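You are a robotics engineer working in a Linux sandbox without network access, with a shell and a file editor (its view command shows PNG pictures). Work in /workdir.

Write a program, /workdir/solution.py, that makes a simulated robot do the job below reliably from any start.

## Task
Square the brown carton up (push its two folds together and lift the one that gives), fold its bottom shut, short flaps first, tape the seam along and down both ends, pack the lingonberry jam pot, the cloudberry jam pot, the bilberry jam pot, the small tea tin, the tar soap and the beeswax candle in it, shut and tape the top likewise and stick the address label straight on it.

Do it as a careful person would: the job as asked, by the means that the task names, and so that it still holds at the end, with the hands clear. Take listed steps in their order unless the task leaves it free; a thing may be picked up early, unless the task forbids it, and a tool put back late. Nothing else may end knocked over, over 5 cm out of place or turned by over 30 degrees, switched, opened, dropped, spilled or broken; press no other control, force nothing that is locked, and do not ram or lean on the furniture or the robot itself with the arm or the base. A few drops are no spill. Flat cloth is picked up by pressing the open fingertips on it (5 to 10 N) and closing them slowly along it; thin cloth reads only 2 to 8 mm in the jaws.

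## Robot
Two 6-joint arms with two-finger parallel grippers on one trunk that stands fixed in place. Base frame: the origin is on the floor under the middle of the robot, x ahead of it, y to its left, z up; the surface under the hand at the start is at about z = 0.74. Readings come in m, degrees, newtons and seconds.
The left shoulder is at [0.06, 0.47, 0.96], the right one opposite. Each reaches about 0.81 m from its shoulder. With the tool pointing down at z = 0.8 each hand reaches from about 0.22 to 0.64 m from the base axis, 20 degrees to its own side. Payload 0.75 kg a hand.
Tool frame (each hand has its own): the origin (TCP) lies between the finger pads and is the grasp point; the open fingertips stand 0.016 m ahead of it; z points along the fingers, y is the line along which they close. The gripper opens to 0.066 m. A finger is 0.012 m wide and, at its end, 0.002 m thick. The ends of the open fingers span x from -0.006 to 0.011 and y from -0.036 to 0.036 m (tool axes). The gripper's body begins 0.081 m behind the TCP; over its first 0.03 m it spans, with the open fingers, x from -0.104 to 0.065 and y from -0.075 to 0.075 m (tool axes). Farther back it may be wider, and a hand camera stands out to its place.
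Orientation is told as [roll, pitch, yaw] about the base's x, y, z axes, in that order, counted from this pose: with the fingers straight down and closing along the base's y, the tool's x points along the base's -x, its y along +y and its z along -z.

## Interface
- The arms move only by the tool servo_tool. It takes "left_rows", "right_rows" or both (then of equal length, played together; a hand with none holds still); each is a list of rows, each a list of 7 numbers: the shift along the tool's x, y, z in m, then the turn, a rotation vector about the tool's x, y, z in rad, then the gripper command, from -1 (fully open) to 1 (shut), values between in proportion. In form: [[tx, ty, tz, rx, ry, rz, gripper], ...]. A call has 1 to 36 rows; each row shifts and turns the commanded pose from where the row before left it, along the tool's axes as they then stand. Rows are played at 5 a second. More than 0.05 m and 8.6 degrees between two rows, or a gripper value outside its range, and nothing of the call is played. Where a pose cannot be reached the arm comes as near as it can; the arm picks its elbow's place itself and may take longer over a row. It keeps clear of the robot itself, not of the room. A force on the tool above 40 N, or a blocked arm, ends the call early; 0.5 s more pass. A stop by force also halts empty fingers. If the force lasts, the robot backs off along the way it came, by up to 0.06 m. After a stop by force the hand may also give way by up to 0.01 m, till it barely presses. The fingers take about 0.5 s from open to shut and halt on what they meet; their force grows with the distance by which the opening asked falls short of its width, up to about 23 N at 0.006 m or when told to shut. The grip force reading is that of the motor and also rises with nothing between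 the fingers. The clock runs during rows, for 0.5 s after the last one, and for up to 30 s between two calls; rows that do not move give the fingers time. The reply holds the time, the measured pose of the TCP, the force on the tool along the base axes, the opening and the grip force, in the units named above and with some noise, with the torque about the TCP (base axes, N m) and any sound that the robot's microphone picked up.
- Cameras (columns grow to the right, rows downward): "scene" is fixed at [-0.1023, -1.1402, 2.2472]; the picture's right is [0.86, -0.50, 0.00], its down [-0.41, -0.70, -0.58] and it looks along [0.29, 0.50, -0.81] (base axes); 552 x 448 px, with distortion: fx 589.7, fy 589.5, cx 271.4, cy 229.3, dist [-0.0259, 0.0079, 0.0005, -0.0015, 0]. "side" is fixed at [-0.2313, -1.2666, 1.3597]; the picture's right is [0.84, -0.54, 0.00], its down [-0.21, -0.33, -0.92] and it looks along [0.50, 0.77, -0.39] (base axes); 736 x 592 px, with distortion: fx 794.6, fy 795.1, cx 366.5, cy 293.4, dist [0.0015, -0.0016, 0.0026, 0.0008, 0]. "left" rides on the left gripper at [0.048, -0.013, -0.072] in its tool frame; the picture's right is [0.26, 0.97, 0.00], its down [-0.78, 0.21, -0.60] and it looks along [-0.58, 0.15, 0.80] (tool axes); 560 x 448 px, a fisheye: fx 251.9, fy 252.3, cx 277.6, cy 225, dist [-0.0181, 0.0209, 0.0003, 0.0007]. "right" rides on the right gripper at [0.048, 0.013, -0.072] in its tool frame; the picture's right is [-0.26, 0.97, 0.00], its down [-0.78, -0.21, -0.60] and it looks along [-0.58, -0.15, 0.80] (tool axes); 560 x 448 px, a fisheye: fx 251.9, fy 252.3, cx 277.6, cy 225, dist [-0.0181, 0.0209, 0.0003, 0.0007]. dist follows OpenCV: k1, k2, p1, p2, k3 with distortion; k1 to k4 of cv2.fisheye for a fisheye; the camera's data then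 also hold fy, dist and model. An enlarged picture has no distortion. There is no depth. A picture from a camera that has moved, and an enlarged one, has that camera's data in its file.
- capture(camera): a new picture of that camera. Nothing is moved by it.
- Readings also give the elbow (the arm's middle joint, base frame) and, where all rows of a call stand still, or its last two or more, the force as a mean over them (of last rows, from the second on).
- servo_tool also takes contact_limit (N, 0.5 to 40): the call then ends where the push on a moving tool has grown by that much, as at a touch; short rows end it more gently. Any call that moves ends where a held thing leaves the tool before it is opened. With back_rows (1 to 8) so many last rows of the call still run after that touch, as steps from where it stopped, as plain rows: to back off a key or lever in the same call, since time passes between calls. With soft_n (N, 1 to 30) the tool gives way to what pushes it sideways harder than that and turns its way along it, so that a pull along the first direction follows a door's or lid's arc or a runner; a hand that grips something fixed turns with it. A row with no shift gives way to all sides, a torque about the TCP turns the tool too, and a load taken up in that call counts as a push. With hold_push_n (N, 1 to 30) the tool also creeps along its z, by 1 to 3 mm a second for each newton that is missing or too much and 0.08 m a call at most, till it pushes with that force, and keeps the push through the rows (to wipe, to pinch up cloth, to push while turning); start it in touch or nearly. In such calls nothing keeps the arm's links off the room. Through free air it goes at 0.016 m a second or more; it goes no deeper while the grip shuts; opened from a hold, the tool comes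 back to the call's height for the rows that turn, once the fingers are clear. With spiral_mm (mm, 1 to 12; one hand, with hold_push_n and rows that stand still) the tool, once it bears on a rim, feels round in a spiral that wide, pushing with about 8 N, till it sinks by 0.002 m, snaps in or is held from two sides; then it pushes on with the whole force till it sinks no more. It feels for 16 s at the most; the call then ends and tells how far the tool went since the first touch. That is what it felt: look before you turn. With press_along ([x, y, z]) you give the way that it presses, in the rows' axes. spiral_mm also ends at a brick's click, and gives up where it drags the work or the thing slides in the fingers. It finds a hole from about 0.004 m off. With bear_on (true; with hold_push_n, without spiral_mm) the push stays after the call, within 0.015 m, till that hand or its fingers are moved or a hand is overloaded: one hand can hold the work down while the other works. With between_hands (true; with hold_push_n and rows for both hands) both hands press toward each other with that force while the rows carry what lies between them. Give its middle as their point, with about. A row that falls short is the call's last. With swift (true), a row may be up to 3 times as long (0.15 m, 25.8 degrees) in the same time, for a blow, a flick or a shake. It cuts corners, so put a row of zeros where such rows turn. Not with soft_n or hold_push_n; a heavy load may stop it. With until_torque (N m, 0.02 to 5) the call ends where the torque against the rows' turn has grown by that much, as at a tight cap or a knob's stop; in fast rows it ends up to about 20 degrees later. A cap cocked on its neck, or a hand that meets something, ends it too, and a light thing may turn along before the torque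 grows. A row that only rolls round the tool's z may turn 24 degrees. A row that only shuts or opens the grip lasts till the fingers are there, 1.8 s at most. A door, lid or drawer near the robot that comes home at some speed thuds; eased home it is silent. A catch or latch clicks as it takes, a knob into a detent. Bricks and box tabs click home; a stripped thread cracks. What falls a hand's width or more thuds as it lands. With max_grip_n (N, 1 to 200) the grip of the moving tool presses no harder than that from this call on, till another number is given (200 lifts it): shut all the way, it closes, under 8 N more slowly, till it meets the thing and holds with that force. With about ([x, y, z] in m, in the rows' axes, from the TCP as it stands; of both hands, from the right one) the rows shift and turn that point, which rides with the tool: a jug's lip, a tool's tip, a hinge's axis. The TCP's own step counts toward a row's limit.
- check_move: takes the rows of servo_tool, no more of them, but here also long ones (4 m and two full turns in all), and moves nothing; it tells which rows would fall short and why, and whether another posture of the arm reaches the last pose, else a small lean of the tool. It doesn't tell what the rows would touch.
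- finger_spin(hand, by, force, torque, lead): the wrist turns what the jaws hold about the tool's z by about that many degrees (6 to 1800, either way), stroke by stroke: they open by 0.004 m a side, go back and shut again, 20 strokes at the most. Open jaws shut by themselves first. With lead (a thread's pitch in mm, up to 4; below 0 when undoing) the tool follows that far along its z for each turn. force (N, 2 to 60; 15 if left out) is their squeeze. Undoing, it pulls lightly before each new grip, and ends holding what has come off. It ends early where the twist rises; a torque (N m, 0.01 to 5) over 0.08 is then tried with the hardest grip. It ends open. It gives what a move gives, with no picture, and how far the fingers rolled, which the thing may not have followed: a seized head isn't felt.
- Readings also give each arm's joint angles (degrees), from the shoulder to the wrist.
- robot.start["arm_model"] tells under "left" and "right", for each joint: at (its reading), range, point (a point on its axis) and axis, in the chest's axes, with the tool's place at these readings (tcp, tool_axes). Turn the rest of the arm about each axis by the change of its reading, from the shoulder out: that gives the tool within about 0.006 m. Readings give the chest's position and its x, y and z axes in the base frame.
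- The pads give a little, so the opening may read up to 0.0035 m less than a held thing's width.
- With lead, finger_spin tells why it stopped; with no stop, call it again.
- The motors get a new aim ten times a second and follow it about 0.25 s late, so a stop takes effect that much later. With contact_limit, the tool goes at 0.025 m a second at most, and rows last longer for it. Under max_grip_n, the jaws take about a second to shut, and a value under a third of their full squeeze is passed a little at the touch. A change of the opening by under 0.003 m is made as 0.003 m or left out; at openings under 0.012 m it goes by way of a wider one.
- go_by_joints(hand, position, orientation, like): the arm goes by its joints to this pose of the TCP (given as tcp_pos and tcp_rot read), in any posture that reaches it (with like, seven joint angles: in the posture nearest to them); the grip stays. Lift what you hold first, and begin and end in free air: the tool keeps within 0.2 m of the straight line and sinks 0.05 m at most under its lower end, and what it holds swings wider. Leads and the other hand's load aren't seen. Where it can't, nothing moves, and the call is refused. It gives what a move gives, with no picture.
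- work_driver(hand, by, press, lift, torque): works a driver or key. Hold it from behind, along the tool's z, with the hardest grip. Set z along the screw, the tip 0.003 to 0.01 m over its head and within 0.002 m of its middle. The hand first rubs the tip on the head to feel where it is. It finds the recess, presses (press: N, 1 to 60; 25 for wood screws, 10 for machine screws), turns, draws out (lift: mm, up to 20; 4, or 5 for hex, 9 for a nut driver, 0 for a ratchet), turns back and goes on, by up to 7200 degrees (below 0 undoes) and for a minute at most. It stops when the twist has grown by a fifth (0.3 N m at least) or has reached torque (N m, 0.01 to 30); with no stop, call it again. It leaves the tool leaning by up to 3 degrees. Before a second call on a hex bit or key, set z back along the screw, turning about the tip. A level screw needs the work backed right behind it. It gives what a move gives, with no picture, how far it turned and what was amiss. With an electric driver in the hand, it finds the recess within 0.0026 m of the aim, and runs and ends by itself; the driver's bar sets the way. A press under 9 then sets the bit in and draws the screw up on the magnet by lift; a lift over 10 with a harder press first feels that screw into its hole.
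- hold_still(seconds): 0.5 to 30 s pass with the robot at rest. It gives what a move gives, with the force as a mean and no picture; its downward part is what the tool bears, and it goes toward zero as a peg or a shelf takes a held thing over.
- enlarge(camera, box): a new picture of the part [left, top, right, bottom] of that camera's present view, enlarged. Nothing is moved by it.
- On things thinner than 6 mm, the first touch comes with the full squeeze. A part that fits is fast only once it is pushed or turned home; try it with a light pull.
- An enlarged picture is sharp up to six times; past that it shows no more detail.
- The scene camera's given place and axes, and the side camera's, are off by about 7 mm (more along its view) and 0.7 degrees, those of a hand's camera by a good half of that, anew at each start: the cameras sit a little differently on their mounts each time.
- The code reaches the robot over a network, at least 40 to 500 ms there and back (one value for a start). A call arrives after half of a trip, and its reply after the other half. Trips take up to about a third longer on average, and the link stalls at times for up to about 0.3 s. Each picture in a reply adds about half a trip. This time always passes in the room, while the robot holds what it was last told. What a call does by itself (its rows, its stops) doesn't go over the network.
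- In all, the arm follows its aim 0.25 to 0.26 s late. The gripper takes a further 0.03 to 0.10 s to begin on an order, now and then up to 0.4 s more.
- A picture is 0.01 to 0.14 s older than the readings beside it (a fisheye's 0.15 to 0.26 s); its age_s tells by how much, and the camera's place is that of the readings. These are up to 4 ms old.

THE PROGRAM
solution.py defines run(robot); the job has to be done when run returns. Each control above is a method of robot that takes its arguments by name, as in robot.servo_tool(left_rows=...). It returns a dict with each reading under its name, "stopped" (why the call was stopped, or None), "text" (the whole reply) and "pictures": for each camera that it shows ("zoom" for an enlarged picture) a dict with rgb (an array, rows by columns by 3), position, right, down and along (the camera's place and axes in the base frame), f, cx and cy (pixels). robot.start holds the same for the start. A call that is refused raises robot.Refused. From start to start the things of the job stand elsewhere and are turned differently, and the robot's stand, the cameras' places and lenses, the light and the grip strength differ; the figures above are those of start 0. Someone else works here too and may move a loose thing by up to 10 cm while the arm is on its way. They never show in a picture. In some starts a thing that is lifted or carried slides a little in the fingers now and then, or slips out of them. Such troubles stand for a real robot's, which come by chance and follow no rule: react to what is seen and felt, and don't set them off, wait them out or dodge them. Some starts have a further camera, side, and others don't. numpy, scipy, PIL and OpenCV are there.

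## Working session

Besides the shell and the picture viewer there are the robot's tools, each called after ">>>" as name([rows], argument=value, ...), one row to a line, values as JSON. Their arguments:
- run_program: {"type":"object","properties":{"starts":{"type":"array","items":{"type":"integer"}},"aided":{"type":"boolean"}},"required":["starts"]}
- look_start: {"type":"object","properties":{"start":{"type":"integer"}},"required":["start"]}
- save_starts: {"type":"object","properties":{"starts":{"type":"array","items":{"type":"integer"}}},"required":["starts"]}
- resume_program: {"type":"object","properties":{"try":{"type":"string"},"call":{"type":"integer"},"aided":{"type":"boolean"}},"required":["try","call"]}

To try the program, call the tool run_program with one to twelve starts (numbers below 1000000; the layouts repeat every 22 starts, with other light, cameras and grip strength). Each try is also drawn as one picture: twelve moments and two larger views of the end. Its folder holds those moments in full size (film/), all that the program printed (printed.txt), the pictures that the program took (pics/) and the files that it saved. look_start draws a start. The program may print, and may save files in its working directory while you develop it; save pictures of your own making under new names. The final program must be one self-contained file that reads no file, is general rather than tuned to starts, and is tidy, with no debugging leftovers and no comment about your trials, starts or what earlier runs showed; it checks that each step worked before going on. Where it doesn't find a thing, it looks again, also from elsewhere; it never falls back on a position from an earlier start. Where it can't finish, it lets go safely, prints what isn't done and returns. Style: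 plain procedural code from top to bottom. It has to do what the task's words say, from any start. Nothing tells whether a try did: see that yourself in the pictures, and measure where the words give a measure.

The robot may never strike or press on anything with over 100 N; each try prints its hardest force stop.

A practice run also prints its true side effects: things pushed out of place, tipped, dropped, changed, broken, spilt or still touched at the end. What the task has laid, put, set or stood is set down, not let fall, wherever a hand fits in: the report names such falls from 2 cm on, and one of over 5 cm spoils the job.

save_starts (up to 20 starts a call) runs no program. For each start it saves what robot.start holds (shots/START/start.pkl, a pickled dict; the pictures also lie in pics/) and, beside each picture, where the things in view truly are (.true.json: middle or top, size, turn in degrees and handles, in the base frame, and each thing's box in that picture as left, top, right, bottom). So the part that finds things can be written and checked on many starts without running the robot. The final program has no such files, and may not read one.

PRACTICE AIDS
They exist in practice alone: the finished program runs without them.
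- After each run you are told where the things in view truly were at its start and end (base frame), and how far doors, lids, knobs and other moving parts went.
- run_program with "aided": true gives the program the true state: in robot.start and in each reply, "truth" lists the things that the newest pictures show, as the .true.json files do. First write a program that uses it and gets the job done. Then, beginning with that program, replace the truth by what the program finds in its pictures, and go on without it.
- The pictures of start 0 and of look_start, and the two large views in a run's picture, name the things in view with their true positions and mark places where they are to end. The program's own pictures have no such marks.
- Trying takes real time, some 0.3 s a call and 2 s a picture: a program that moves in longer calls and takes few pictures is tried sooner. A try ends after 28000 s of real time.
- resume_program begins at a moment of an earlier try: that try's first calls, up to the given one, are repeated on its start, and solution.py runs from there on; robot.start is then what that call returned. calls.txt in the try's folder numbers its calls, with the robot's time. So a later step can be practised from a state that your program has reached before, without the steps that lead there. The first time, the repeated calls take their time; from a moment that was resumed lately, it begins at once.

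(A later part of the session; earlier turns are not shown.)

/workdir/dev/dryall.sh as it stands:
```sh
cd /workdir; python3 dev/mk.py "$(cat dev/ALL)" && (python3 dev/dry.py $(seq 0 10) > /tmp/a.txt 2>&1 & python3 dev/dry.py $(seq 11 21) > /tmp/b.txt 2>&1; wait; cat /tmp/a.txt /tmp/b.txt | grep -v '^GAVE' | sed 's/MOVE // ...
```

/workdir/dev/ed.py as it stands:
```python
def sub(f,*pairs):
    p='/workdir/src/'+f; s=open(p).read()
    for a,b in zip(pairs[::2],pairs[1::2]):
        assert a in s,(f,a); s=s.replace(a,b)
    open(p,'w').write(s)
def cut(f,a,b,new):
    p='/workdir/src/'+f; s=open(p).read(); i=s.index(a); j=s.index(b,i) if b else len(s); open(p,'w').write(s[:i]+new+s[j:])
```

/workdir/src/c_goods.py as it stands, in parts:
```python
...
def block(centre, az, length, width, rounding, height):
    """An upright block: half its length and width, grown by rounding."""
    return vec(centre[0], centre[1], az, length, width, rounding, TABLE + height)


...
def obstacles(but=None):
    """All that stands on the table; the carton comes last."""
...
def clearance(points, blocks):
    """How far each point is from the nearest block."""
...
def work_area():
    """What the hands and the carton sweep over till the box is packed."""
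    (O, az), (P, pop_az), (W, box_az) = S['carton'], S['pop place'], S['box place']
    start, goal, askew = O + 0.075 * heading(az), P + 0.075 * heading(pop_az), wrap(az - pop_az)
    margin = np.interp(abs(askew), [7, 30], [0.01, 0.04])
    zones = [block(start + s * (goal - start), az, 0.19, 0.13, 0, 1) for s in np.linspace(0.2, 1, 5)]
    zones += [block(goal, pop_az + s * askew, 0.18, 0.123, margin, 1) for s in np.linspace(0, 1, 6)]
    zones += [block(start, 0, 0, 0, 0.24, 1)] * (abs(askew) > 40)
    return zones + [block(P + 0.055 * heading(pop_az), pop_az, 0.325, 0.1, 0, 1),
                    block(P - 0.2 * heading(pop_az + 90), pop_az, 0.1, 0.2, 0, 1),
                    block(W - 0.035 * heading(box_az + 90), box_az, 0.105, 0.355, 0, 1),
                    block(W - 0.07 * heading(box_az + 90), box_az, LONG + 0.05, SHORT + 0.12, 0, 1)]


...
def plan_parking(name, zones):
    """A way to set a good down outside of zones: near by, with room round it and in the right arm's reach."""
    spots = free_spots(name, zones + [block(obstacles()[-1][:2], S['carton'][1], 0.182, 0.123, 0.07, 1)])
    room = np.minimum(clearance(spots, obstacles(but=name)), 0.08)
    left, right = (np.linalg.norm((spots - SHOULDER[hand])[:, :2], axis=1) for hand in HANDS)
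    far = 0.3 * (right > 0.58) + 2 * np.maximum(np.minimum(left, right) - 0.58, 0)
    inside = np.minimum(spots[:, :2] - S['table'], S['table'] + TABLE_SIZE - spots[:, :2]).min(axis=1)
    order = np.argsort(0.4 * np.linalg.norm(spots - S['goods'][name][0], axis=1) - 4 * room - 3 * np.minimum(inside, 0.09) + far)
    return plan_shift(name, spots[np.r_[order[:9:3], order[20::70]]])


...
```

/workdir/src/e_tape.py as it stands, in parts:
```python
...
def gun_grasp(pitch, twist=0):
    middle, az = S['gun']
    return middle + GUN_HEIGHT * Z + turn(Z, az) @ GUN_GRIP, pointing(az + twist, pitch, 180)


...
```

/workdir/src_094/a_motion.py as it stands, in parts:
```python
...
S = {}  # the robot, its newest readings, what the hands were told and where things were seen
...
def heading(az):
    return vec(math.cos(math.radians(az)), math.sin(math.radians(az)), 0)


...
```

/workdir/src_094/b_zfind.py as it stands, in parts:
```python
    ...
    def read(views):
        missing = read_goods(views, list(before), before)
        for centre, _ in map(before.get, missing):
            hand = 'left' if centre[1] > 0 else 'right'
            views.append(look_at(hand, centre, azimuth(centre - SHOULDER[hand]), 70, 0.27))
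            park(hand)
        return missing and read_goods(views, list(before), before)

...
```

```bash
cd /workdir && cat > /tmp/e.py <<'E'
exec(open('/workdir/dev/ed.py').read())
sub('c_goods.py',"""    room = np.minimum(clearance(spots, obstacles(but=name)), 0.08)
""","""    hand_at_gun = block(S['gun'][0] - 0.08 * heading(S['gun'][1]), S['gun'][1], 0.08, 0.065, 0, 1)
    room = np.minimum(clearance(spots, obstacles(but=name) + [hand_at_gun]), 0.08)
""")
E
python3 /tmp/e.py; bash dev/dryall.sh | sed 's/label plan ([^|]*|//' | cut -c1-150;  PEEK=roller,label python3 dev/mk.py "$(cat dev/ALL)"; cp -r src src_095
```

```text
0 cpu 8 M8 P2 |   658 t1379 10:37:49 | NEAR small r take_gun -2 | NEAR lingo r take_gun 11 | NEAR small r put_gun_back -1 | NEAR lingo r put_gun_back
1 cpu 5 M7 P1 |   619 t1326
2 cpu 9 M8 P3 |   685 t1417 10:38:04 | NEAR fix r place_carton 11 | NEAR fix r lift_tube
3 cpu 10 M7 P1 |   618 t1320
4 cpu 6 M9 P2 |   667 t1382 10:38:20 | NEAR fix r lift_tube
5 cpu 6 M8 P2 |   658 t1378 10:38:26 | NEAR fix r lift_tube
6 cpu 6 M7 P2 |   646 t1347
7 cpu 6 M6 P2 |   627 t1325
8 cpu 9 M8 P2 |   656 t1367
9 cpu 6 M7 P1 |   613 t1292
10 cpu 7 M7 P2 |   646 t1365 10:39:00 | NEAR fix r place_carton
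11 cpu 7 M8 P1 |   625 t1295
12 cpu 5 M8 P2 |   656 t1357
13 cpu 32 M8 P2 |   661 t1383 10:38:26 | NEAR lingo r take_gun
14 cpu 7 M8 P1 |   626 t1317
15 cpu 8 M8 P2 |   663 t1380
16 cpu 7 M8 P2 |   651 t1355 10:38:48 | E r pick_up -2 | E r carry -2
17 cpu 6 M7 P2 |   642 t1340
18 cpu 7 M8 P1 |   630 t1328
19 cpu 5 M6 P2 |   629 t1324 10:39:07 | NEAR fix r place_carton
20 cpu 4 M8 P2 |   663 t1364 10:39:11 | NEAR small r place_carton 0 | NEAR fix r lift_tube
21 cpu 4 M8 P1 |   629 t1335
```

```bash
cd /workdir && cat > /tmp/e.py <<'E'
exec(open('/workdir/dev/ed.py').read())
sub('c_goods.py',"""    hand_at_gun = block(S['gun'][0] - 0.08 * heading(S['gun'][1]), S['gun'][1], 0.08, 0.065, 0, 1)
    room = np.minimum(clearance(spots, obstacles(but=name) + [hand_at_gun]), 0.08)
""","""    room = np.minimum(clearance(spots, obstacles(but=name)), 0.08)
""","""    return zones + [block(P + 0.055""","""    zones += [block(gun_grasp(90)[0] - 0.01 * heading(S['gun'][1]), S['gun'][1], 0.03, 0.06, 0.012, 1)]
    return zones + [block(P + 0.055""")
E
python3 /tmp/e.py; bash dev/dryall.sh | sed 's/label plan ([^|]*|//' | cut -c1-150;  PEEK=roller,label python3 dev/mk.py "$(cat dev/ALL)"; cp -r src/* src_095/
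```

```text
0 cpu 8 M8 P2 |   659 t1383
1 cpu 5 M8 P1 |   629 t1341
2 cpu 10 M8 P3 |   684 t1413 10:39:55 | NEAR fix r place_carton 11 | NEAR fix r lift_tube
3 cpu 10 M7 P1 |   618 t1321
4 cpu 5 M8 P2 |   652 t1353 10:40:10 | NEAR fix r lift_tube
5 cpu 5 M6 P2 |   635 t1340 10:40:15 | NEAR fix r lift_tube
6 cpu 5 M7 P2 |   646 t1345
7 cpu 5 M6 P2 |   628 t1326
8 cpu 7 M9 P2 |   669 t1394
9 cpu 4 M7 P1 |   613 t1290
10 cpu 4 M7 P2 |   646 t1359 10:40:39 | NEAR fix r place_carton
11 cpu 7 M8 P1 |   625 t1291
12 cpu 5 M8 P2 |   656 t1358
13 cpu 6 M9 P2 |   670 t1410
14 cpu 6 M8 P1 |   625 t1312
15 cpu 7 M8 P2 |   663 t1380
16 cpu 4 M8 P2 |   652 t1360 10:40:07 | E r pick_up -2 | E r carry -2
17 cpu 4 M7 P2 |   642 t1340
18 cpu 5 M8 P1 |   629 t1326
19 cpu 6 M7 P2 |   643 t1351 10:40:23 | NEAR fix r place_carton
20 cpu 5 M8 P2 |   664 t1368 10:40:28 | NEAR small r place_carton 0 | NEAR fix r lift_tube
21 cpu 4 M8 P1 |   635 t1356
```

>>> run_program(starts=[46,49,60,56,62,48,52,64,47,51], aided=true)

```text
start 46: the program ran to its end; ended at 1391 s after 782 calls; force stops 0; side effects: none; picture: runs/095_start46/film.png
truly, at the start (base frame, m): brown carton middle [0.341, -0.328, 0.742], turned -5.0 degrees; lingonberry jam pot middle [0.535, -0.13, 0.771], turned -99.0 degrees; brown carton inside top [0.338, -0.37, 0.818], turned -5.0 degrees; cloudberry jam pot middle [0.344, -0.113, 0.771], turned -146.0 degrees; bilberry jam pot middle [0.382, -0.026, 0.771], turned -110.0 degrees; small tea tin middle [0.3, 0.042, 0.774], turned 50.0 degrees; tar soap middle [0.398, 0.158, 0.753], turned 53.0 degrees; beeswax candle middle [0.415, 0.076, 0.769], turned -7.0 degrees; address label middle [0.51, -0.021, 0.815], turned -89.0 degrees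; brown carton left wall middle [0.311, -0.325, 0.748], turned to 2.0 degrees (shut 90.0, open 0.0); brown carton left bottom flap middle [0.304, -0.407, 0.748], turned to 0.0 degrees (shut 90.0, open 0.0); brown carton front bottom flap middle [0.334, -0.414, 0.742], turned to 0.0 degrees (shut 90.0, open 0.0); brown carton left top flap middle [0.318, -0.243, 0.748], turned to 0.0 degrees (shut 90.0, open 0.0); brown carton front top flap middle [0.348, -0.242, 0.742], turned to 0.0 degrees (shut 90.0, open 0.0); label feeder middle [0.536, -0.021, 0.777], turned -89.0 degrees; brown carton back wall middle [0.49, -0.34, 0.751], turned to 178.0 degrees (shut 90.0, open 0.0)
truly, at the end (base frame, m): brown carton middle [0.322, -0.195, 0.79], turned 1.0 degrees; lingonberry jam pot middle [0.392, -0.302, 0.779], turned 142.0 degrees; brown carton inside top [0.323, -0.272, 0.748], turned 1.0 degrees; cloudberry jam pot middle [0.255, -0.301, 0.779], turned 48.0 degrees; bilberry jam pot middle [0.394, -0.24, 0.779], turned -82.0 degrees; small tea tin middle [0.25, -0.239, 0.781], turned -157.0 degrees; tar soap middle [0.324, -0.24, 0.756], turned 91.0 degrees; beeswax candle middle [0.326, -0.309, 0.772], turned -114.0 degrees; address label middle [0.51, -0.021, 0.815], turned -89.0 degrees; brown carton back top flap middle [0.328, -0.31, 0.838], turned to 90.3 degrees (shut 90.0, open 0.0); brown carton back wall middle [0.328, -0.348, 0.79], turned to 92.0 degrees (shut 90.0, open 0.0); brown carton right top flap middle [0.394, -0.272, 0.834], turned to 90.0 degrees (shut 90.0, open 0.0); brown carton left top flap middle [0.256, -0.271, 0.834], turned to 90.0 degrees (shut 90.0, open 0.0); brown carton front top flap middle [0.322, -0.233, 0.838], turned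 to 90.2 degrees (shut 90.0, open 0.0); red tape gun middle [0.427, -0.618, 0.769], turned 16.0 degrees; brown carton right wall middle [0.432, -0.271, 0.79], turned to 88.0 degrees (shut 90.0, open 0.0)
truly, parts that move: brown carton left wall turns from 90 (shut) to 0 (open) degrees: 2 at the start, 2 to 135 on the way, 88 at the end; brown carton left bottom flap turns from 90 (shut) to 0 (open) degrees: 0 at the start, 0 to 108.3 on the way, 89.7 at the end; brown carton front bottom flap turns from 90 (shut) to 0 (open) degrees: 0 at the start, -9.5 to 90.3 on the way, 90 at the end; brown carton left top flap turns from 90 (shut) to 0 (open) degrees: 0 at the start, 0 to 106.7 on the way, 90 at the end; brown carton front top flap turns from 90 (shut) to 0 (open) degrees: 0 at the start, -7.5 to 90.3 on the way, 90.2 at the end; brown carton back wall turns from 90 (shut) to 0 (open) degrees: 178 at the start, 45 to 178 on the way, 92 at the end; brown carton back bottom flap turns from 90 (shut) to 0 (open) degrees: 0 at the start, -4.6 to 90.3 on the way, 90 at the end; brown carton right bottom flap turns from 90 (shut) to 0 (open) degrees: -0 at the start, -0.1 to 110.4 on the way, 89.7 at the end
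GAVE UP stick_label the label is out of reach

start 49: the program ran to its end; ended at 1676 s after 917 calls; force stops 1, the hardest at 40 N; side effects: none; picture: runs/095_start49/film.png
truly, at the start (base frame, m): brown carton middle [0.456, -0.353, 0.742], turned -82.0 degrees; lingonberry jam pot middle [0.462, -0.161, 0.771], turned -124.0 degrees; brown carton inside top [0.414, -0.359, 0.818], turned -82.0 degrees; cloudberry jam pot middle [0.561, -0.165, 0.771], turned -90.0 degrees; bilberry jam pot middle [0.244, -0.092, 0.771], turned -14.0 degrees; small tea tin middle [0.365, -0.082, 0.774], turned -53.0 degrees; tar soap middle [0.44, -0.055, 0.753], turned 93.0 degrees; beeswax candle middle [0.272, -0.015, 0.769], turned -156.0 degrees; address label middle [0.544, -0.024, 0.815], turned -70.0 degrees; brown carton back bottom flap middle [0.39, -0.513, 0.751], turned to 0.0 degrees (shut 90.0, open 0.0); brown carton right bottom flap middle [0.398, -0.542, 0.744], turned to -0.0 degrees (shut 90.0, open 0.0); brown carton back wall middle [0.476, -0.502, 0.751], turned to 178.0 degrees (shut 90.0, open 0.0); brown carton front bottom flap middle [0.37, -0.364, 0.742], turned to 0.0 degrees (shut 90.0, open 0.0); brown carton right wall middle [0.48, -0.532, 0.744], turned to 2.0 degrees (shut 90.0, open 0.0); brown carton left bottom flap middle [0.37, -0.334, 0.748], turned to 0.0 degrees (shut 90.0, open 0.0); label feeder middle [0.568, -0.015, 0.777], turned -70.0 degrees
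truly, at the end (base frame, m): brown carton middle [0.355, -0.192, 0.79], turned 1.0 degrees; lingonberry jam pot middle [0.429, -0.302, 0.779], turned 153.0 degrees; brown carton inside top [0.356, -0.269, 0.748], turned 1.0 degrees; cloudberry jam pot middle [0.29, -0.297, 0.779], turned 106.0 degrees; bilberry jam pot middle [0.426, -0.236, 0.779], turned 45.0 degrees; small tea tin middle [0.283, -0.233, 0.781], turned 35.0 degrees; tar soap middle [0.357, -0.233, 0.756], turned -88.0 degrees; beeswax candle middle [0.357, -0.297, 0.772], turned 27.0 degrees; address label middle [0.362, -0.266, 0.84], turned -90.0 degrees; brown carton back top flap middle [0.364, -0.307, 0.838], turned to 90.3 degrees (shut 90.0, open 0.0); brown carton back wall middle [0.364, -0.345, 0.79], turned to 92.6 degrees (shut 90.0, open 0.0); brown carton right top flap middle [0.428, -0.269, 0.834], turned to 90.0 degrees (shut 90.0, open 0.0); brown carton left top flap middle [0.291, -0.268, 0.834], turned to 90.0 degrees (shut 90.0, open 0.0); brown carton front top flap middle [0.356, -0.23, 0.838], turned to 90.3 degrees (shut 90.0, open 0.0); brown carton left wall middle [0.253, -0.271, 0.79], turned to 87.4 degrees (shut 90.0, open 0.0); brown carton right wall middle [0.466, -0.267, 0.79], turned to 87.4 degrees (shut 90.0, open 0.0)
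truly, parts that move: brown carton back bottom flap turns from 90 (shut) to 0 (open) degrees: 0 at the start, -6.7 to 90.3 on the way, 90 at the end; brown carton right bottom flap turns from 90 (shut) to 0 (open) degrees: -0 at the start, -0 to 111.9 on the way, 89.7 at the end; brown carton back wall turns from 90 (shut) to 0 (open) degrees: 178 at the start, 48.3 to 178 on the way, 92.6 at the end; brown carton front bottom flap turns from 90 (shut) to 0 (open) degrees: 0 at the start, -12.1 to 90.3 on the way, 90 at the end; brown carton right wall turns from 90 (shut) to 0 (open) degrees: 2 at the start, 2 to 131.7 on the way, 87.4 at the end; brown carton left bottom flap turns from 90 (shut) to 0 (open) degrees: 0 at the start, 0 to 110.9 on the way, 89.7 at the end; brown carton left wall turns from 90 (shut) to 0 (open) degrees: 2 at the start, 2 to 98.7 on the way, 87.4 at the end; brown carton right top flap turns from 90 (shut) to 0 (open) degrees: -0 at the start, -0 to 104.3 on the way, 90 at the end

start 60: the program ran to its end; ended at 1522 s after 808 calls; force stops 0; side effects: none; picture: runs/095_start60/film.png
truly, at the start (base frame, m): brown carton middle [0.506, -0.279, 0.742], turned -82.0 degrees; lingonberry jam pot middle [0.635, -0.071, 0.771], turned -163.0 degrees; brown carton inside top [0.464, -0.285, 0.818], turned -82.0 degrees; cloudberry jam pot middle [0.554, 0.18, 0.771], turned -22.0 degrees; bilberry jam pot middle [0.41, 0.236, 0.771], turned 92.0 degrees; small tea tin middle [0.388, -0.095, 0.774], turned -105.0 degrees; tar soap middle [0.426, 0.106, 0.753], turned 177.0 degrees; beeswax candle middle [0.508, 0.078, 0.769], turned 49.0 degrees; address label middle [0.626, 0.045, 0.815], turned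 -81.0 degrees; brown carton left bottom flap middle [0.42, -0.26, 0.748], turned to 0.0 degrees (shut 90.0, open 0.0); brown carton front bottom flap middle [0.42, -0.291, 0.742], turned to 0.0 degrees (shut 90.0, open 0.0); brown carton left wall middle [0.501, -0.249, 0.748], turned to 2.0 degrees (shut 90.0, open 0.0); brown carton left top flap middle [0.583, -0.238, 0.748], turned to 0.0 degrees (shut 90.0, open 0.0); brown carton back bottom flap middle [0.441, -0.439, 0.751], turned to 0.0 degrees (shut 90.0, open 0.0); brown carton front top flap middle [0.591, -0.267, 0.742], turned to 0.0 degrees (shut 90.0, open 0.0); brown carton back wall middle [0.526, -0.427, 0.751], turned to 178.0 degrees (shut 90.0, open 0.0)
truly, at the end (base frame, m): brown carton middle [0.402, -0.015, 0.79], turned -5.0 degrees; lingonberry jam pot middle [0.463, -0.131, 0.779], turned 133.0 degrees; brown carton inside top [0.395, -0.092, 0.748], turned -5.0 degrees; cloudberry jam pot middle [0.323, -0.119, 0.779], turned -176.0 degrees; bilberry jam pot middle [0.467, -0.066, 0.779], turned 147.0 degrees; small tea tin middle [0.324, -0.049, 0.781], turned 25.0 degrees; tar soap middle [0.396, -0.06, 0.756], turned 85.0 degrees; beeswax candle middle [0.395, -0.126, 0.772], turned 74.0 degrees; address label middle [0.399, -0.087, 0.84], turned -93.0 degrees; brown carton back wall middle [0.395, -0.169, 0.79], turned to 92.5 degrees (shut 90.0, open 0.0); brown carton back top flap middle [0.398, -0.131, 0.838], turned to 90.3 degrees (shut 90.0, open 0.0); red tape gun middle [0.569, -0.647, 0.769], turned 7.0 degrees; brown carton front top flap middle [0.399, -0.053, 0.838], turned to 90.3 degrees (shut 90.0, open 0.0); brown carton right top flap middle [0.467, -0.099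, 0.834], turned to 90.0 degrees (shut 90.0, open 0.0); brown carton left top flap middle [0.33, -0.084, 0.834], turned to 90.0 degrees (shut 90.0, open 0.0)
truly, parts that move: brown carton left bottom flap turns from 90 (shut) to 0 (open) degrees: 0 at the start, 0 to 105.8 on the way, 89.7 at the end; brown carton front bottom flap turns from 90 (shut) to 0 (open) degrees: 0 at the start, -0.6 to 90.3 on the way, 90 at the end; brown carton left wall turns from 90 (shut) to 0 (open) degrees: 2 at the start, 2 to 100.3 on the way, 87.5 at the end; brown carton left top flap turns from 90 (shut) to 0 (open) degrees: 0 at the start, 0 to 107.7 on the way, 90 at the end; brown carton back bottom flap turns from 90 (shut) to 0 (open) degrees: 0 at the start, -5 to 90.3 on the way, 90 at the end; brown carton front top flap turns from 90 (shut) to 0 (open) degrees: 0 at the start, -8.6 to 90.3 on the way, 90.3 at the end; brown carton back wall turns from 90 (shut) to 0 (open) degrees: 178 at the start, 45 to 178 on the way, 92.5 at the end; brown carton right bottom flap turns from 90 (shut) to 0 (open) degrees: -0 at the start, -0 to 108.6 on the way, 89.7 at the end

start 56: the program ran to its end; ended at 1464 s after 843 calls; force stops 0; side effects: none; picture: runs/095_start56/film.png
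truly, at the start (base frame, m): brown carton middle [0.496, -0.14, 0.742], turned -109.0 degrees; lingonberry jam pot middle [0.539, 0.046, 0.771], turned 123.0 degrees; brown carton inside top [0.457, -0.126, 0.818], turned -109.0 degrees; cloudberry jam pot middle [0.525, 0.289, 0.771], turned 69.0 degrees; bilberry jam pot middle [0.454, 0.052, 0.771], turned -130.0 degrees; small tea tin middle [0.648, 0.261, 0.774], turned -132.0 degrees; tar soap middle [0.534, 0.144, 0.753], turned 32.0 degrees; beeswax candle middle [0.381, 0.239, 0.769], turned 56.0 degrees; address label middle [0.655, 0.13, 0.815], turned -90.0 degrees; brown carton left bottom flap middle [0.428, -0.084, 0.748], turned to 0.0 degrees (shut 90.0, open 0.0); brown carton front bottom flap middle [0.415, -0.112, 0.742], turned to 0.0 degrees (shut 90.0, open 0.0); brown carton back bottom flap middle [0.366, -0.253, 0.751], turned to 0.0 degrees (shut 90.0, open 0.0); brown carton left wall middle [0.506, -0.111, 0.748], turned to 2.0 degrees (shut 90.0, open 0.0); brown carton right bottom flap middle [0.359, -0.283, 0.744], turned to -0.0 degrees (shut 90.0, open 0.0); brown carton back wall middle [0.447, -0.282, 0.751], turned to 178.0 degrees (shut 90.0, open 0.0); brown carton right wall middle [0.437, -0.31, 0.744], turned to 2.0 degrees (shut 90.0, open 0.0)
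truly, at the end (base frame, m): brown carton middle [0.403, -0.019, 0.79], turned -7.0 degrees; lingonberry jam pot middle [0.458, -0.134, 0.779], turned -38.0 degrees; brown carton inside top [0.394, -0.095, 0.748], turned -7.0 degrees; cloudberry jam pot middle [0.314, -0.123, 0.779], turned -74.0 degrees; bilberry jam pot middle [0.46, -0.069, 0.779], turned 28.0 degrees; small tea tin middle [0.32, -0.054, 0.781], turned -90.0 degrees; tar soap middle [0.394, -0.062, 0.756], turned -99.0 degrees; beeswax candle middle [0.389, -0.135, 0.772], turned -29.0 degrees; address label middle [0.399, -0.092, 0.84], turned -96.0 degrees; red tape gun middle [0.552, -0.575, 0.769], turned 37.0 degrees; brown carton back wall middle [0.391, -0.172, 0.79], turned to 92.5 degrees (shut 90.0, open 0.0); brown carton back top flap middle [0.395, -0.134, 0.838], turned to 90.3 degrees (shut 90.0, open 0.0); brown carton front top flap middle [0.398, -0.057, 0.838], turned to 90.2 degrees (shut 90.0, open 0.0); brown carton right top flap middle [0.465, -0.106, 0.834], turned to 90.0 degrees (shut 90.0, open 0.0); brown carton left top flap middle [0.329, -0.086, 0.834], turned to 90.0 degrees (shut 90.0, open 0.0)
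truly, parts that move: brown carton left bottom flap turns from 90 (shut) to 0 (open) degrees: 0 at the start, 0 to 106.1 on the way, 89.7 at the end; brown carton front bottom flap turns from 90 (shut) to 0 (open) degrees: 0 at the start, 0 to 90.3 on the way, 90 at the end; brown carton back bottom flap turns from 90 (shut) to 0 (open) degrees: 0 at the start, -5.3 to 90.3 on the way, 90 at the end; brown carton left wall turns from 90 (shut) to 0 (open) degrees: 2 at the start, 2 to 102.7 on the way, 87.5 at the end; brown carton right bottom flap turns from 90 (shut) to 0 (open) degrees: -0 at the start, -0 to 108.2 on the way, 89.7 at the end; brown carton back wall turns from 90 (shut) to 0 (open) degrees: 178 at the start, 45 to 178 on the way, 92.5 at the end; brown carton right wall turns from 90 (shut) to 0 (open) degrees: 2 at the start, 2 to 135 on the way, 87.5 at the end; brown carton right top flap turns from 90 (shut) to 0 (open) degrees: -0 at the start, -0.1 to 103.8 on the way, 90 at the end

start 62: the program ran to its end; ended at 1490 s after 753 calls; force stops 1, the hardest at 40 N; side effects: none; picture: runs/095_start62/film.png
truly, at the start (base frame, m): lingonberry jam pot middle [0.42, 0.288, 0.771], turned 4.0 degrees; brown carton inside top [0.458, -0.125, 0.818], turned -90.0 degrees; cloudberry jam pot middle [0.563, 0.017, 0.771], turned -25.0 degrees; bilberry jam pot middle [0.456, 0.163, 0.771], turned 16.0 degrees; small tea tin middle [0.453, 0.034, 0.774], turned 106.0 degrees; tar soap middle [0.547, 0.107, 0.753], turned 64.0 degrees; beeswax candle middle [0.331, 0.109, 0.769], turned 136.0 degrees; address label middle [0.655, 0.13, 0.815], turned -90.0 degrees; brown carton left bottom flap middle [0.418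, -0.095, 0.748], turned to 0.0 degrees (shut 90.0, open 0.0); brown carton front bottom flap middle [0.414, -0.125, 0.742], turned to 0.0 degrees (shut 90.0, open 0.0); brown carton back bottom flap middle [0.414, -0.275, 0.751], turned to 0.0 degrees (shut 90.0, open 0.0); brown carton left wall middle [0.5, -0.095, 0.748], turned to 2.0 degrees (shut 90.0, open 0.0); brown carton right bottom flap middle [0.417, -0.305, 0.744], turned to -0.0 degrees (shut 90.0, open 0.0); brown carton back wall middle [0.5, -0.275, 0.751], turned to 178.0 degrees (shut 90.0, open 0.0); brown carton right wall middle [0.5, -0.305, 0.744], turned to 2.0 degrees (shut 90.0, open 0.0); brown carton left top flap middle [0.582, -0.095, 0.748], turned to 0.0 degrees (shut 90.0, open 0.0)
truly, at the end (base frame, m): brown carton middle [0.408, -0.019, 0.79], turned -7.0 degrees; lingonberry jam pot middle [0.462, -0.138, 0.779], turned 149.0 degrees; brown carton inside top [0.398, -0.095, 0.748], turned -7.0 degrees; cloudberry jam pot middle [0.325, -0.119, 0.779], turned -168.0 degrees; bilberry jam pot middle [0.472, -0.071, 0.779], turned 69.0 degrees; small tea tin middle [0.324, -0.055, 0.781], turned -125.0 degrees; tar soap middle [0.401, -0.062, 0.756], turned 83.0 degrees; beeswax candle middle [0.397, -0.125, 0.772], turned 128.0 degrees; address label middle [0.401, -0.094, 0.84], turned -97.0 degrees; red tape gun middle [0.531, -0.557, 0.769], turned 11.0 degrees; brown carton back wall middle [0.395, -0.172, 0.79], turned to 92.5 degrees (shut 90.0, open 0.0); brown carton back top flap middle [0.4, -0.134, 0.838], turned to 90.3 degrees (shut 90.0, open 0.0); brown carton front top flap middle [0.403, -0.057, 0.838], turned to 90.2 degrees (shut 90.0, open 0.0); brown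 carton right top flap middle [0.47, -0.105, 0.834], turned to 90.0 degrees (shut 90.0, open 0.0); brown carton left top flap middle [0.334, -0.085, 0.834], turned to 90.0 degrees (shut 90.0, open 0.0)
truly, parts that move: brown carton left bottom flap turns from 90 (shut) to 0 (open) degrees: 0 at the start, 0 to 105.9 on the way, 89.7 at the end; brown carton front bottom flap turns from 90 (shut) to 0 (open) degrees: 0 at the start, -2.5 to 90.3 on the way, 90 at the end; brown carton back bottom flap turns from 90 (shut) to 0 (open) degrees: 0 at the start, -5.7 to 90.3 on the way, 90 at the end; brown carton left wall turns from 90 (shut) to 0 (open) degrees: 2 at the start, 2 to 98.2 on the way, 87.5 at the end; brown carton right bottom flap turns from 90 (shut) to 0 (open) degrees: -0 at the start, -0 to 108.5 on the way, 89.7 at the end; brown carton back wall turns from 90 (shut) to 0 (open) degrees: 178 at the start, 46.9 to 178 on the way, 92.5 at the end; brown carton right wall turns from 90 (shut) to 0 (open) degrees: 2 at the start, 2 to 133.1 on the way, 87.5 at the end; brown carton left top flap turns from 90 (shut) to 0 (open) degrees: 0 at the start, 0 to 108.8 on the way, 90 at the end

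start 48: the program ran to its end; ended at 213 s after 127 calls; force stops 0; side effects: none; picture: runs/095_start48/film.png
truly, at the start (base frame, m): brown carton middle [0.429, -0.24, 0.742], turned -86.0 degrees; lingonberry jam pot middle [0.429, 0.048, 0.771], turned 14.0 degrees; brown carton inside top [0.387, -0.243, 0.818], turned -86.0 degrees; cloudberry jam pot middle [0.343, 0.161, 0.771], turned -66.0 degrees; bilberry jam pot middle [0.479, 0.16, 0.771], turned 138.0 degrees; small tea tin middle [0.445, 0.278, 0.774], turned 19.0 degrees; tar soap middle [0.314, 0.086, 0.753], turned -7.0 degrees; beeswax candle middle [0.415, -0.06, 0.769], turned -37.0 degrees; address label middle [0.545, 0.032, 0.815], turned -110.0 degrees; brown carton left bottom flap middle [0.345, -0.215, 0.748], turned to 0.0 degrees (shut 90.0, open 0.0); brown carton left wall middle [0.427, -0.21, 0.748], turned to 2.0 degrees (shut 90.0, open 0.0); brown carton front bottom flap middle [0.343, -0.245, 0.742], turned to 0.0 degrees (shut 90.0, open 0.0); brown carton left top flap middle [0.509, -0.205, 0.748], turned to 0.0 degrees (shut 90.0, open 0.0); brown carton front top flap middle [0.515, -0.234, 0.742], turned to 0.0 degrees (shut 90.0, open 0.0); brown carton back bottom flap middle [0.353, -0.395, 0.751], turned to 0.0 degrees (shut 90.0, open 0.0); brown carton back wall middle [0.439, -0.39, 0.751], turned to 178.0 degrees (shut 90.0, open 0.0)
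truly, at the end (base frame, m): brown carton middle [0.429, -0.24, 0.742], turned -86.0 degrees; lingonberry jam pot middle [0.459, -0.006, 0.764], turned 33.0 degrees; brown carton inside top [0.387, -0.243, 0.818], turned -86.0 degrees; cloudberry jam pot middle [0.345, 0.239, 0.771], turned -81.0 degrees; bilberry jam pot middle [0.535, 0.181, 0.771], turned 123.0 degrees; small tea tin middle [0.445, 0.278, 0.774], turned 19.0 degrees; tar soap middle [0.306, -0.739, 0.753], turned 8.0 degrees; beeswax candle middle [0.472, -0.722, 0.769], turned -22.0 degrees; address label middle [0.545, 0.032, 0.815], turned -110.0 degrees; brown carton back bottom flap middle [0.353, -0.395, 0.751], turned to 0.0 degrees (shut 90.0, open 0.0); brown carton right bottom flap middle [0.358, -0.425, 0.744], turned to -0.0 degrees (shut 90.0, open 0.0); brown carton back wall middle [0.439, -0.39, 0.751], turned to 178.0 degrees (shut 90.0, open 0.0); brown carton right wall middle [0.441, -0.42, 0.744], turned to 2.0 degrees (shut 90.0, open 0.0); red tape gun middle [0.484, -0.602, 0.769], turned 8.0 degrees; brown carton right top flap middle [0.523, -0.414, 0.744], turned to -0.0 degrees (shut 90.0, open 0.0); brown carton back top flap middle [0.525, -0.384, 0.751], turned to 0.0 degrees (shut 90.0, open 0.0)
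truly, parts that move: brown carton left bottom flap turns from 90 (shut) to 0 (open) degrees: 0 at the start, 0 to 0 on the way, 0 at the end; brown carton left wall turns from 90 (shut) to 0 (open) degrees: 2 at the start, 2 to 2 on the way, 2 at the end; brown carton front bottom flap turns from 90 (shut) to 0 (open) degrees: 0 at the start, 0 to 0 on the way, 0 at the end; brown carton left top flap turns from 90 (shut) to 0 (open) degrees: 0 at the start, 0 to 0 on the way, 0 at the end; brown carton front top flap turns from 90 (shut) to 0 (open) degrees: 0 at the start, 0 to 0 on the way, 0 at the end; brown carton back bottom flap turns from 90 (shut) to 0 (open) degrees: 0 at the start, 0 to 0 on the way, 0 at the end; brown carton back wall turns from 90 (shut) to 0 (open) degrees: 178 at the start, 178 to 178 on the way, 178 at the end; brown carton right bottom flap turns from 90 (shut) to 0 (open) degrees: -0 at the start, -0 to -0 on the way, -0 at the end
GAVE UP clear_work_area the goods could not be moved out of the way

start 52: the program ran to its end; ended at 1499 s after 790 calls; force stops 1, the hardest at 40 N; side effects: none; picture: runs/095_start52/film.png
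truly, at the start (base frame, m): lingonberry jam pot middle [0.513, 0.073, 0.771], turned -123.0 degrees; brown carton inside top [0.443, -0.351, 0.818], turned -88.0 degrees; cloudberry jam pot middle [0.487, -0.115, 0.771], turned 52.0 degrees; bilberry jam pot middle [0.356, 0.177, 0.771], turned 168.0 degrees; small tea tin middle [0.507, -0.029, 0.774], turned -132.0 degrees; tar soap middle [0.381, 0.001, 0.753], turned 27.0 degrees; beeswax candle middle [0.397, -0.099, 0.769], turned -47.0 degrees; address label middle [0.605, -0.02, 0.815], turned -90.0 degrees; brown carton left bottom flap middle [0.401, -0.322, 0.748], turned to 0.0 degrees (shut 90.0, open 0.0); brown carton front bottom flap middle [0.398, -0.353, 0.742], turned to 0.0 degrees (shut 90.0, open 0.0); brown carton left wall middle [0.484, -0.319, 0.748], turned to 2.0 degrees (shut 90.0, open 0.0); brown carton left top flap middle [0.566, -0.316, 0.748], turned to 0.0 degrees (shut 90.0, open 0.0); brown carton back bottom flap middle [0.404, -0.502, 0.751], turned to 0.0 degrees (shut 90.0, open 0.0); brown carton front top flap middle [0.571, -0.346, 0.742], turned to 0.0 degrees (shut 90.0, open 0.0); brown carton back wall middle [0.491, -0.499, 0.751], turned to 178.0 degrees (shut 90.0, open 0.0); brown carton right bottom flap middle [0.409, -0.532, 0.744], turned to -0.0 degrees (shut 90.0, open 0.0)
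truly, at the end (base frame, m): brown carton middle [0.379, -0.192, 0.79], turned 1.0 degrees; lingonberry jam pot middle [0.463, -0.286, 0.779], turned 110.0 degrees; brown carton inside top [0.381, -0.269, 0.748], turned 1.0 degrees; cloudberry jam pot middle [0.316, -0.304, 0.779], turned 17.0 degrees; bilberry jam pot middle [0.444, -0.224, 0.779], turned -143.0 degrees; small tea tin middle [0.344, -0.239, 0.781], turned 55.0 degrees; tar soap middle [0.391, -0.237, 0.765], turned 97.0 degrees; beeswax candle middle [0.395, -0.292, 0.772], turned -144.0 degrees; address label middle [0.379, -0.27, 0.84], turned -90.0 degrees; brown carton back top flap middle [0.388, -0.307, 0.838], turned to 90.3 degrees (shut 90.0, open 0.0); brown carton back wall middle [0.388, -0.345, 0.79], turned to 92.5 degrees (shut 90.0, open 0.0); brown carton left top flap middle [0.315, -0.268, 0.834], turned to 90.0 degrees (shut 90.0, open 0.0); brown carton right top flap middle [0.452, -0.269, 0.834], turned to 90.0 degrees (shut 90.0, open 0.0); brown carton front top flap middle [0.38, -0.23, 0.838], turned to 90.3 degrees (shut 90.0, open 0.0); brown carton left wall middle [0.277, -0.271, 0.79], turned to 87.5 degrees (shut 90.0, open 0.0); brown carton back bottom flap middle [0.388, -0.307, 0.742], turned to 90.0 degrees (shut 90.0, open 0.0)
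truly, parts that move: brown carton left bottom flap turns from 90 (shut) to 0 (open) degrees: 0 at the start, 0 to 106.5 on the way, 89.7 at the end; brown carton front bottom flap turns from 90 (shut) to 0 (open) degrees: 0 at the start, -0.3 to 90.3 on the way, 90 at the end; brown carton left wall turns from 90 (shut) to 0 (open) degrees: 2 at the start, 2 to 97.7 on the way, 87.5 at the end; brown carton left top flap turns from 90 (shut) to 0 (open) degrees: 0 at the start, 0 to 103.4 on the way, 90 at the end; brown carton back bottom flap turns from 90 (shut) to 0 (open) degrees: 0 at the start, -4.6 to 90.3 on the way, 90 at the end; brown carton front top flap turns from 90 (shut) to 0 (open) degrees: 0 at the start, -7.4 to 90.3 on the way, 90.3 at the end; brown carton back wall turns from 90 (shut) to 0 (open) degrees: 178 at the start, 45 to 178 on the way, 92.5 at the end; brown carton right bottom flap turns from 90 (shut) to 0 (open) degrees: -0 at the start, -0.1 to 109.4 on the way, 89.7 at the end

start 64: the program ran to its end; ended at 1379 s after 788 calls; force stops 0; side effects: none; picture: runs/095_start64/film.png
truly, at the start (base frame, m): brown carton middle [0.413, -0.228, 0.742], turned -119.0 degrees; lingonberry jam pot middle [0.332, 0.113, 0.771], turned 7.0 degrees; brown carton inside top [0.377, -0.208, 0.818], turned -119.0 degrees; cloudberry jam pot middle [0.425, 0.057, 0.771], turned -114.0 degrees; bilberry jam pot middle [0.546, 0.125, 0.771], turned 156.0 degrees; small tea tin middle [0.304, 0.026, 0.774], turned -72.0 degrees; tar soap middle [0.426, 0.151, 0.753], turned 68.0 degrees; beeswax candle middle [0.438, -0.053, 0.769], turned -155.0 degrees; address label middle [0.558, -0.015, 0.815],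 turned -73.0 degrees; brown carton left bottom flap middle [0.356, -0.162, 0.748], turned to 0.0 degrees (shut 90.0, open 0.0); brown carton front bottom flap middle [0.338, -0.186, 0.742], turned to 0.0 degrees (shut 90.0, open 0.0); brown carton left wall middle [0.428, -0.202, 0.748], turned to 2.0 degrees (shut 90.0, open 0.0); brown carton back bottom flap middle [0.265, -0.317, 0.751], turned to 0.0 degrees (shut 90.0, open 0.0); brown carton back wall middle [0.34, -0.359, 0.751], turned to 178.0 degrees (shut 90.0, open 0.0); brown carton left top flap middle [0.5, -0.242, 0.748], turned to 0.0 degrees (shut 90.0, open 0.0); brown carton right bottom flap middle [0.254, -0.345, 0.744], turned to -0.0 degrees (shut 90.0, open 0.0)
truly, at the end (base frame, m): brown carton middle [0.373, -0.192, 0.79], turned 0.0 degrees; lingonberry jam pot middle [0.439, -0.308, 0.779], turned -115.0 degrees; brown carton inside top [0.374, -0.269, 0.748], turned 0.0 degrees; cloudberry jam pot middle [0.305, -0.302, 0.779], turned -99.0 degrees; bilberry jam pot middle [0.44, -0.237, 0.779], turned -160.0 degrees; small tea tin middle [0.295, -0.234, 0.781], turned -9.0 degrees; tar soap middle [0.372, -0.241, 0.756], turned 90.0 degrees; beeswax candle middle [0.373, -0.303, 0.772], turned -51.0 degrees; address label middle [0.375, -0.268, 0.84], turned -90.0 degrees; brown carton back top flap middle [0.38, -0.308, 0.838], turned to 90.3 degrees (shut 90.0, open 0.0); brown carton back wall middle [0.38, -0.346, 0.79], turned to 92.5 degrees (shut 90.0, open 0.0); brown carton left top flap middle [0.308, -0.268, 0.834], turned to 90.0 degrees (shut 90.0, open 0.0); brown carton right top flap middle [0.445, -0.27, 0.834], turned to 90.0 degrees (shut 90.0, open 0.0);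 brown carton front top flap middle [0.373, -0.231, 0.838], turned to 90.3 degrees (shut 90.0, open 0.0); brown carton left wall middle [0.27, -0.27, 0.79], turned to 87.5 degrees (shut 90.0, open 0.0); brown carton back bottom flap middle [0.38, -0.308, 0.742], turned to 90.0 degrees (shut 90.0, open 0.0)
truly, parts that move: brown carton left bottom flap turns from 90 (shut) to 0 (open) degrees: 0 at the start, 0 to 109 on the way, 89.7 at the end; brown carton front bottom flap turns from 90 (shut) to 0 (open) degrees: 0 at the start, -1.7 to 90.3 on the way, 90 at the end; brown carton left wall turns from 90 (shut) to 0 (open) degrees: 2 at the start, 2 to 102.3 on the way, 87.5 at the end; brown carton back bottom flap turns from 90 (shut) to 0 (open) degrees: 0 at the start, -6.8 to 90.3 on the way, 90 at the end; brown carton back wall turns from 90 (shut) to 0 (open) degrees: 178 at the start, 45 to 178 on the way, 92.5 at the end; brown carton left top flap turns from 90 (shut) to 0 (open) degrees: 0 at the start, 0 to 108.6 on the way, 90 at the end; brown carton right bottom flap turns from 90 (shut) to 0 (open) degrees: -0 at the start, -0 to 110.9 on the way, 89.7 at the end; brown carton right top flap turns from 90 (shut) to 0 (open) degrees: -0 at the start, -0 to 106.7 on the way, 90 at the end

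start 47: the program ran to its end; ended at 1647 s after 906 calls; force stops 0; side effects: none; picture: runs/095_start47/film.png
truly, at the start (base frame, m): brown carton middle [0.45, -0.275, 0.742], turned -90.0 degrees; lingonberry jam pot middle [0.488, 0.156, 0.771], turned -55.0 degrees; brown carton inside top [0.408, -0.275, 0.818], turned -90.0 degrees; cloudberry jam pot middle [0.369, -0.004, 0.771], turned 160.0 degrees; bilberry jam pot middle [0.458, -0.093, 0.771], turned 82.0 degrees; small tea tin middle [0.301, -0.117, 0.774], turned 110.0 degrees; tar soap middle [0.607, -0.183, 0.753], turned 93.0 degrees; beeswax candle middle [0.289, 0.017, 0.769], turned -17.0 degrees; address label middle [0.605, -0.02, 0.815], turned -90.0 degrees; brown carton left bottom flap middle [0.368, -0.245, 0.748], turned to 0.0 degrees (shut 90.0, open 0.0); brown carton front bottom flap middle [0.364, -0.275, 0.742], turned to 0.0 degrees (shut 90.0, open 0.0); brown carton back bottom flap middle [0.364, -0.425, 0.751], turned to 0.0 degrees (shut 90.0, open 0.0); brown carton left wall middle [0.45, -0.245, 0.748], turned to 2.0 degrees (shut 90.0, open 0.0); brown carton back wall middle [0.45, -0.425, 0.751], turned to 178.0 degrees (shut 90.0, open 0.0); brown carton right bottom flap middle [0.368, -0.455, 0.744], turned to -0.0 degrees (shut 90.0, open 0.0); brown carton right wall middle [0.45, -0.455, 0.744], turned to 2.0 degrees (shut 90.0, open 0.0)
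truly, at the end (base frame, m): brown carton middle [0.367, -0.194, 0.79], turned 1.0 degrees; lingonberry jam pot middle [0.421, -0.302, 0.771], turned -177.0 degrees; brown carton inside top [0.369, -0.271, 0.748], turned 1.0 degrees; cloudberry jam pot middle [0.296, -0.305, 0.779], turned 55.0 degrees; bilberry jam pot middle [0.436, -0.242, 0.779], turned -174.0 degrees; small tea tin middle [0.29, -0.239, 0.781], turned -90.0 degrees; tar soap middle [0.365, -0.241, 0.756], turned 91.0 degrees; beeswax candle middle [0.365, -0.301, 0.772], turned -46.0 degrees; address label middle [0.367, -0.267, 0.84], turned -90.0 degrees; brown carton back top flap middle [0.376, -0.31, 0.838], turned to 90.3 degrees (shut 90.0, open 0.0); brown carton back wall middle [0.377, -0.348, 0.79], turned to 92.5 degrees (shut 90.0, open 0.0); brown carton left top flap middle [0.303, -0.271, 0.834], turned to 89.9 degrees (shut 90.0, open 0.0); brown carton right top flap middle [0.441, -0.271, 0.834], turned to 89.9 degrees (shut 90.0, open 0.0); brown carton front top flap middle [0.368, -0.233, 0.838], turned to 90.2 degrees (shut 90.0, open 0.0); brown carton left wall middle [0.265, -0.274, 0.79], turned to 87.5 degrees (shut 90.0, open 0.0); brown carton back bottom flap middle [0.376, -0.31, 0.742], turned to 90.0 degrees (shut 90.0, open 0.0)
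truly, parts that move: brown carton left bottom flap turns from 90 (shut) to 0 (open) degrees: 0 at the start, 0 to 105.4 on the way, 89.7 at the end; brown carton front bottom flap turns from 90 (shut) to 0 (open) degrees: 0 at the start, -1.8 to 90.3 on the way, 90 at the end; brown carton back bottom flap turns from 90 (shut) to 0 (open) degrees: 0 at the start, -8.4 to 90.3 on the way, 90 at the end; brown carton left wall turns from 90 (shut) to 0 (open) degrees: 2 at the start, 2 to 98.4 on the way, 87.5 at the end; brown carton back wall turns from 90 (shut) to 0 (open) degrees: 178 at the start, 45 to 178 on the way, 92.5 at the end; brown carton right bottom flap turns from 90 (shut) to 0 (open) degrees: -0 at the start, -0 to 109.7 on the way, 89.7 at the end; brown carton right wall turns from 90 (shut) to 0 (open) degrees: 2 at the start, 2 to 135 on the way, 87.5 at the end; brown carton back top flap turns from 90 (shut) to 0 (open) degrees: 0 at the start, -5.8 to 90.3 on the way, 90.3 at the end

start 51: the program ran to its end; ended at 1409 s after 755 calls; force stops 0; side effects: none; picture: runs/095_start51/film.png
truly, at the start (base frame, m): brown carton middle [0.394, -0.416, 0.742], turned -92.0 degrees; lingonberry jam pot middle [0.465, -0.197, 0.771], turned 5.0 degrees; brown carton inside top [0.352, -0.414, 0.818], turned -92.0 degrees; cloudberry jam pot middle [0.6, -0.278, 0.771], turned -68.0 degrees; bilberry jam pot middle [0.453, 0.088, 0.771], turned -16.0 degrees; small tea tin middle [0.267, -0.016, 0.774], turned 75.0 degrees; tar soap middle [0.348, -0.15, 0.753], turned 77.0 degrees; beeswax candle middle [0.365, -0.012, 0.769], turned -91.0 degrees; address label middle [0.582, -0.068, 0.815], turned -108.0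 degrees; brown carton left bottom flap middle [0.313, -0.382, 0.748], turned to 0.0 degrees (shut 90.0, open 0.0); brown carton front bottom flap middle [0.308, -0.412, 0.742], turned to 0.0 degrees (shut 90.0, open 0.0); brown carton left wall middle [0.396, -0.385, 0.748], turned to 2.0 degrees (shut 90.0, open 0.0); brown carton back bottom flap middle [0.302, -0.562, 0.751], turned to 0.0 degrees (shut 90.0, open 0.0); brown carton back wall middle [0.388, -0.565, 0.751], turned to 178.0 degrees (shut 90.0, open 0.0); brown carton left top flap middle [0.478, -0.389, 0.748], turned to 0.0 degrees (shut 90.0, open 0.0); brown carton front top flap middle [0.481, -0.419, 0.742], turned to 0.0 degrees (shut 90.0, open 0.0)
truly, at the end (base frame, m): brown carton middle [0.38, -0.194, 0.79], turned 1.0 degrees; lingonberry jam pot middle [0.448, -0.302, 0.779], turned -41.0 degrees; brown carton inside top [0.381, -0.27, 0.748], turned 1.0 degrees; cloudberry jam pot middle [0.313, -0.307, 0.779], turned -89.0 degrees; bilberry jam pot middle [0.447, -0.237, 0.779], turned 29.0 degrees; small tea tin middle [0.307, -0.24, 0.781], turned 99.0 degrees; tar soap middle [0.381, -0.235, 0.756], turned -89.0 degrees; beeswax candle middle [0.385, -0.304, 0.772], turned 132.0 degrees; address label middle [0.367, -0.268, 0.84], turned -91.0 degrees; brown carton back top flap middle [0.388, -0.309, 0.838], turned to 90.3 degrees (shut 90.0, open 0.0); brown carton back wall middle [0.388, -0.347, 0.79], turned to 92.5 degrees (shut 90.0, open 0.0); brown carton left top flap middle [0.315, -0.27, 0.834], turned to 90.0 degrees (shut 90.0, open 0.0); brown carton right top flap middle [0.453, -0.271, 0.834], turned to 90.0 degrees (shut 90.0, open 0.0); brown carton front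 top flap middle [0.38, -0.232, 0.838], turned to 90.3 degrees (shut 90.0, open 0.0); brown carton left wall middle [0.277, -0.272, 0.79], turned to 87.5 degrees (shut 90.0, open 0.0); brown carton back bottom flap middle [0.388, -0.309, 0.742], turned to 90.0 degrees (shut 90.0, open 0.0)
truly, parts that move: brown carton left bottom flap turns from 90 (shut) to 0 (open) degrees: 0 at the start, 0 to 105 on the way, 89.7 at the end; brown carton front bottom flap turns from 90 (shut) to 0 (open) degrees: 0 at the start, -0.8 to 90.3 on the way, 90 at the end; brown carton left wall turns from 90 (shut) to 0 (open) degrees: 2 at the start, 2 to 101 on the way, 87.5 at the end; brown carton back bottom flap turns from 90 (shut) to 0 (open) degrees: 0 at the start, -5.2 to 90.3 on the way, 90 at the end; brown carton back wall turns from 90 (shut) to 0 (open) degrees: 178 at the start, 45 to 178 on the way, 92.5 at the end; brown carton left top flap turns from 90 (shut) to 0 (open) degrees: 0 at the start, 0 to 107.4 on the way, 90 at the end; brown carton front top flap turns from 90 (shut) to 0 (open) degrees: 0 at the start, -7.7 to 90.3 on the way, 90.3 at the end; brown carton right wall turns from 90 (shut) to 0 (open) degrees: 2 at the start, 2 to 135 on the way, 87.5 at the end
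```

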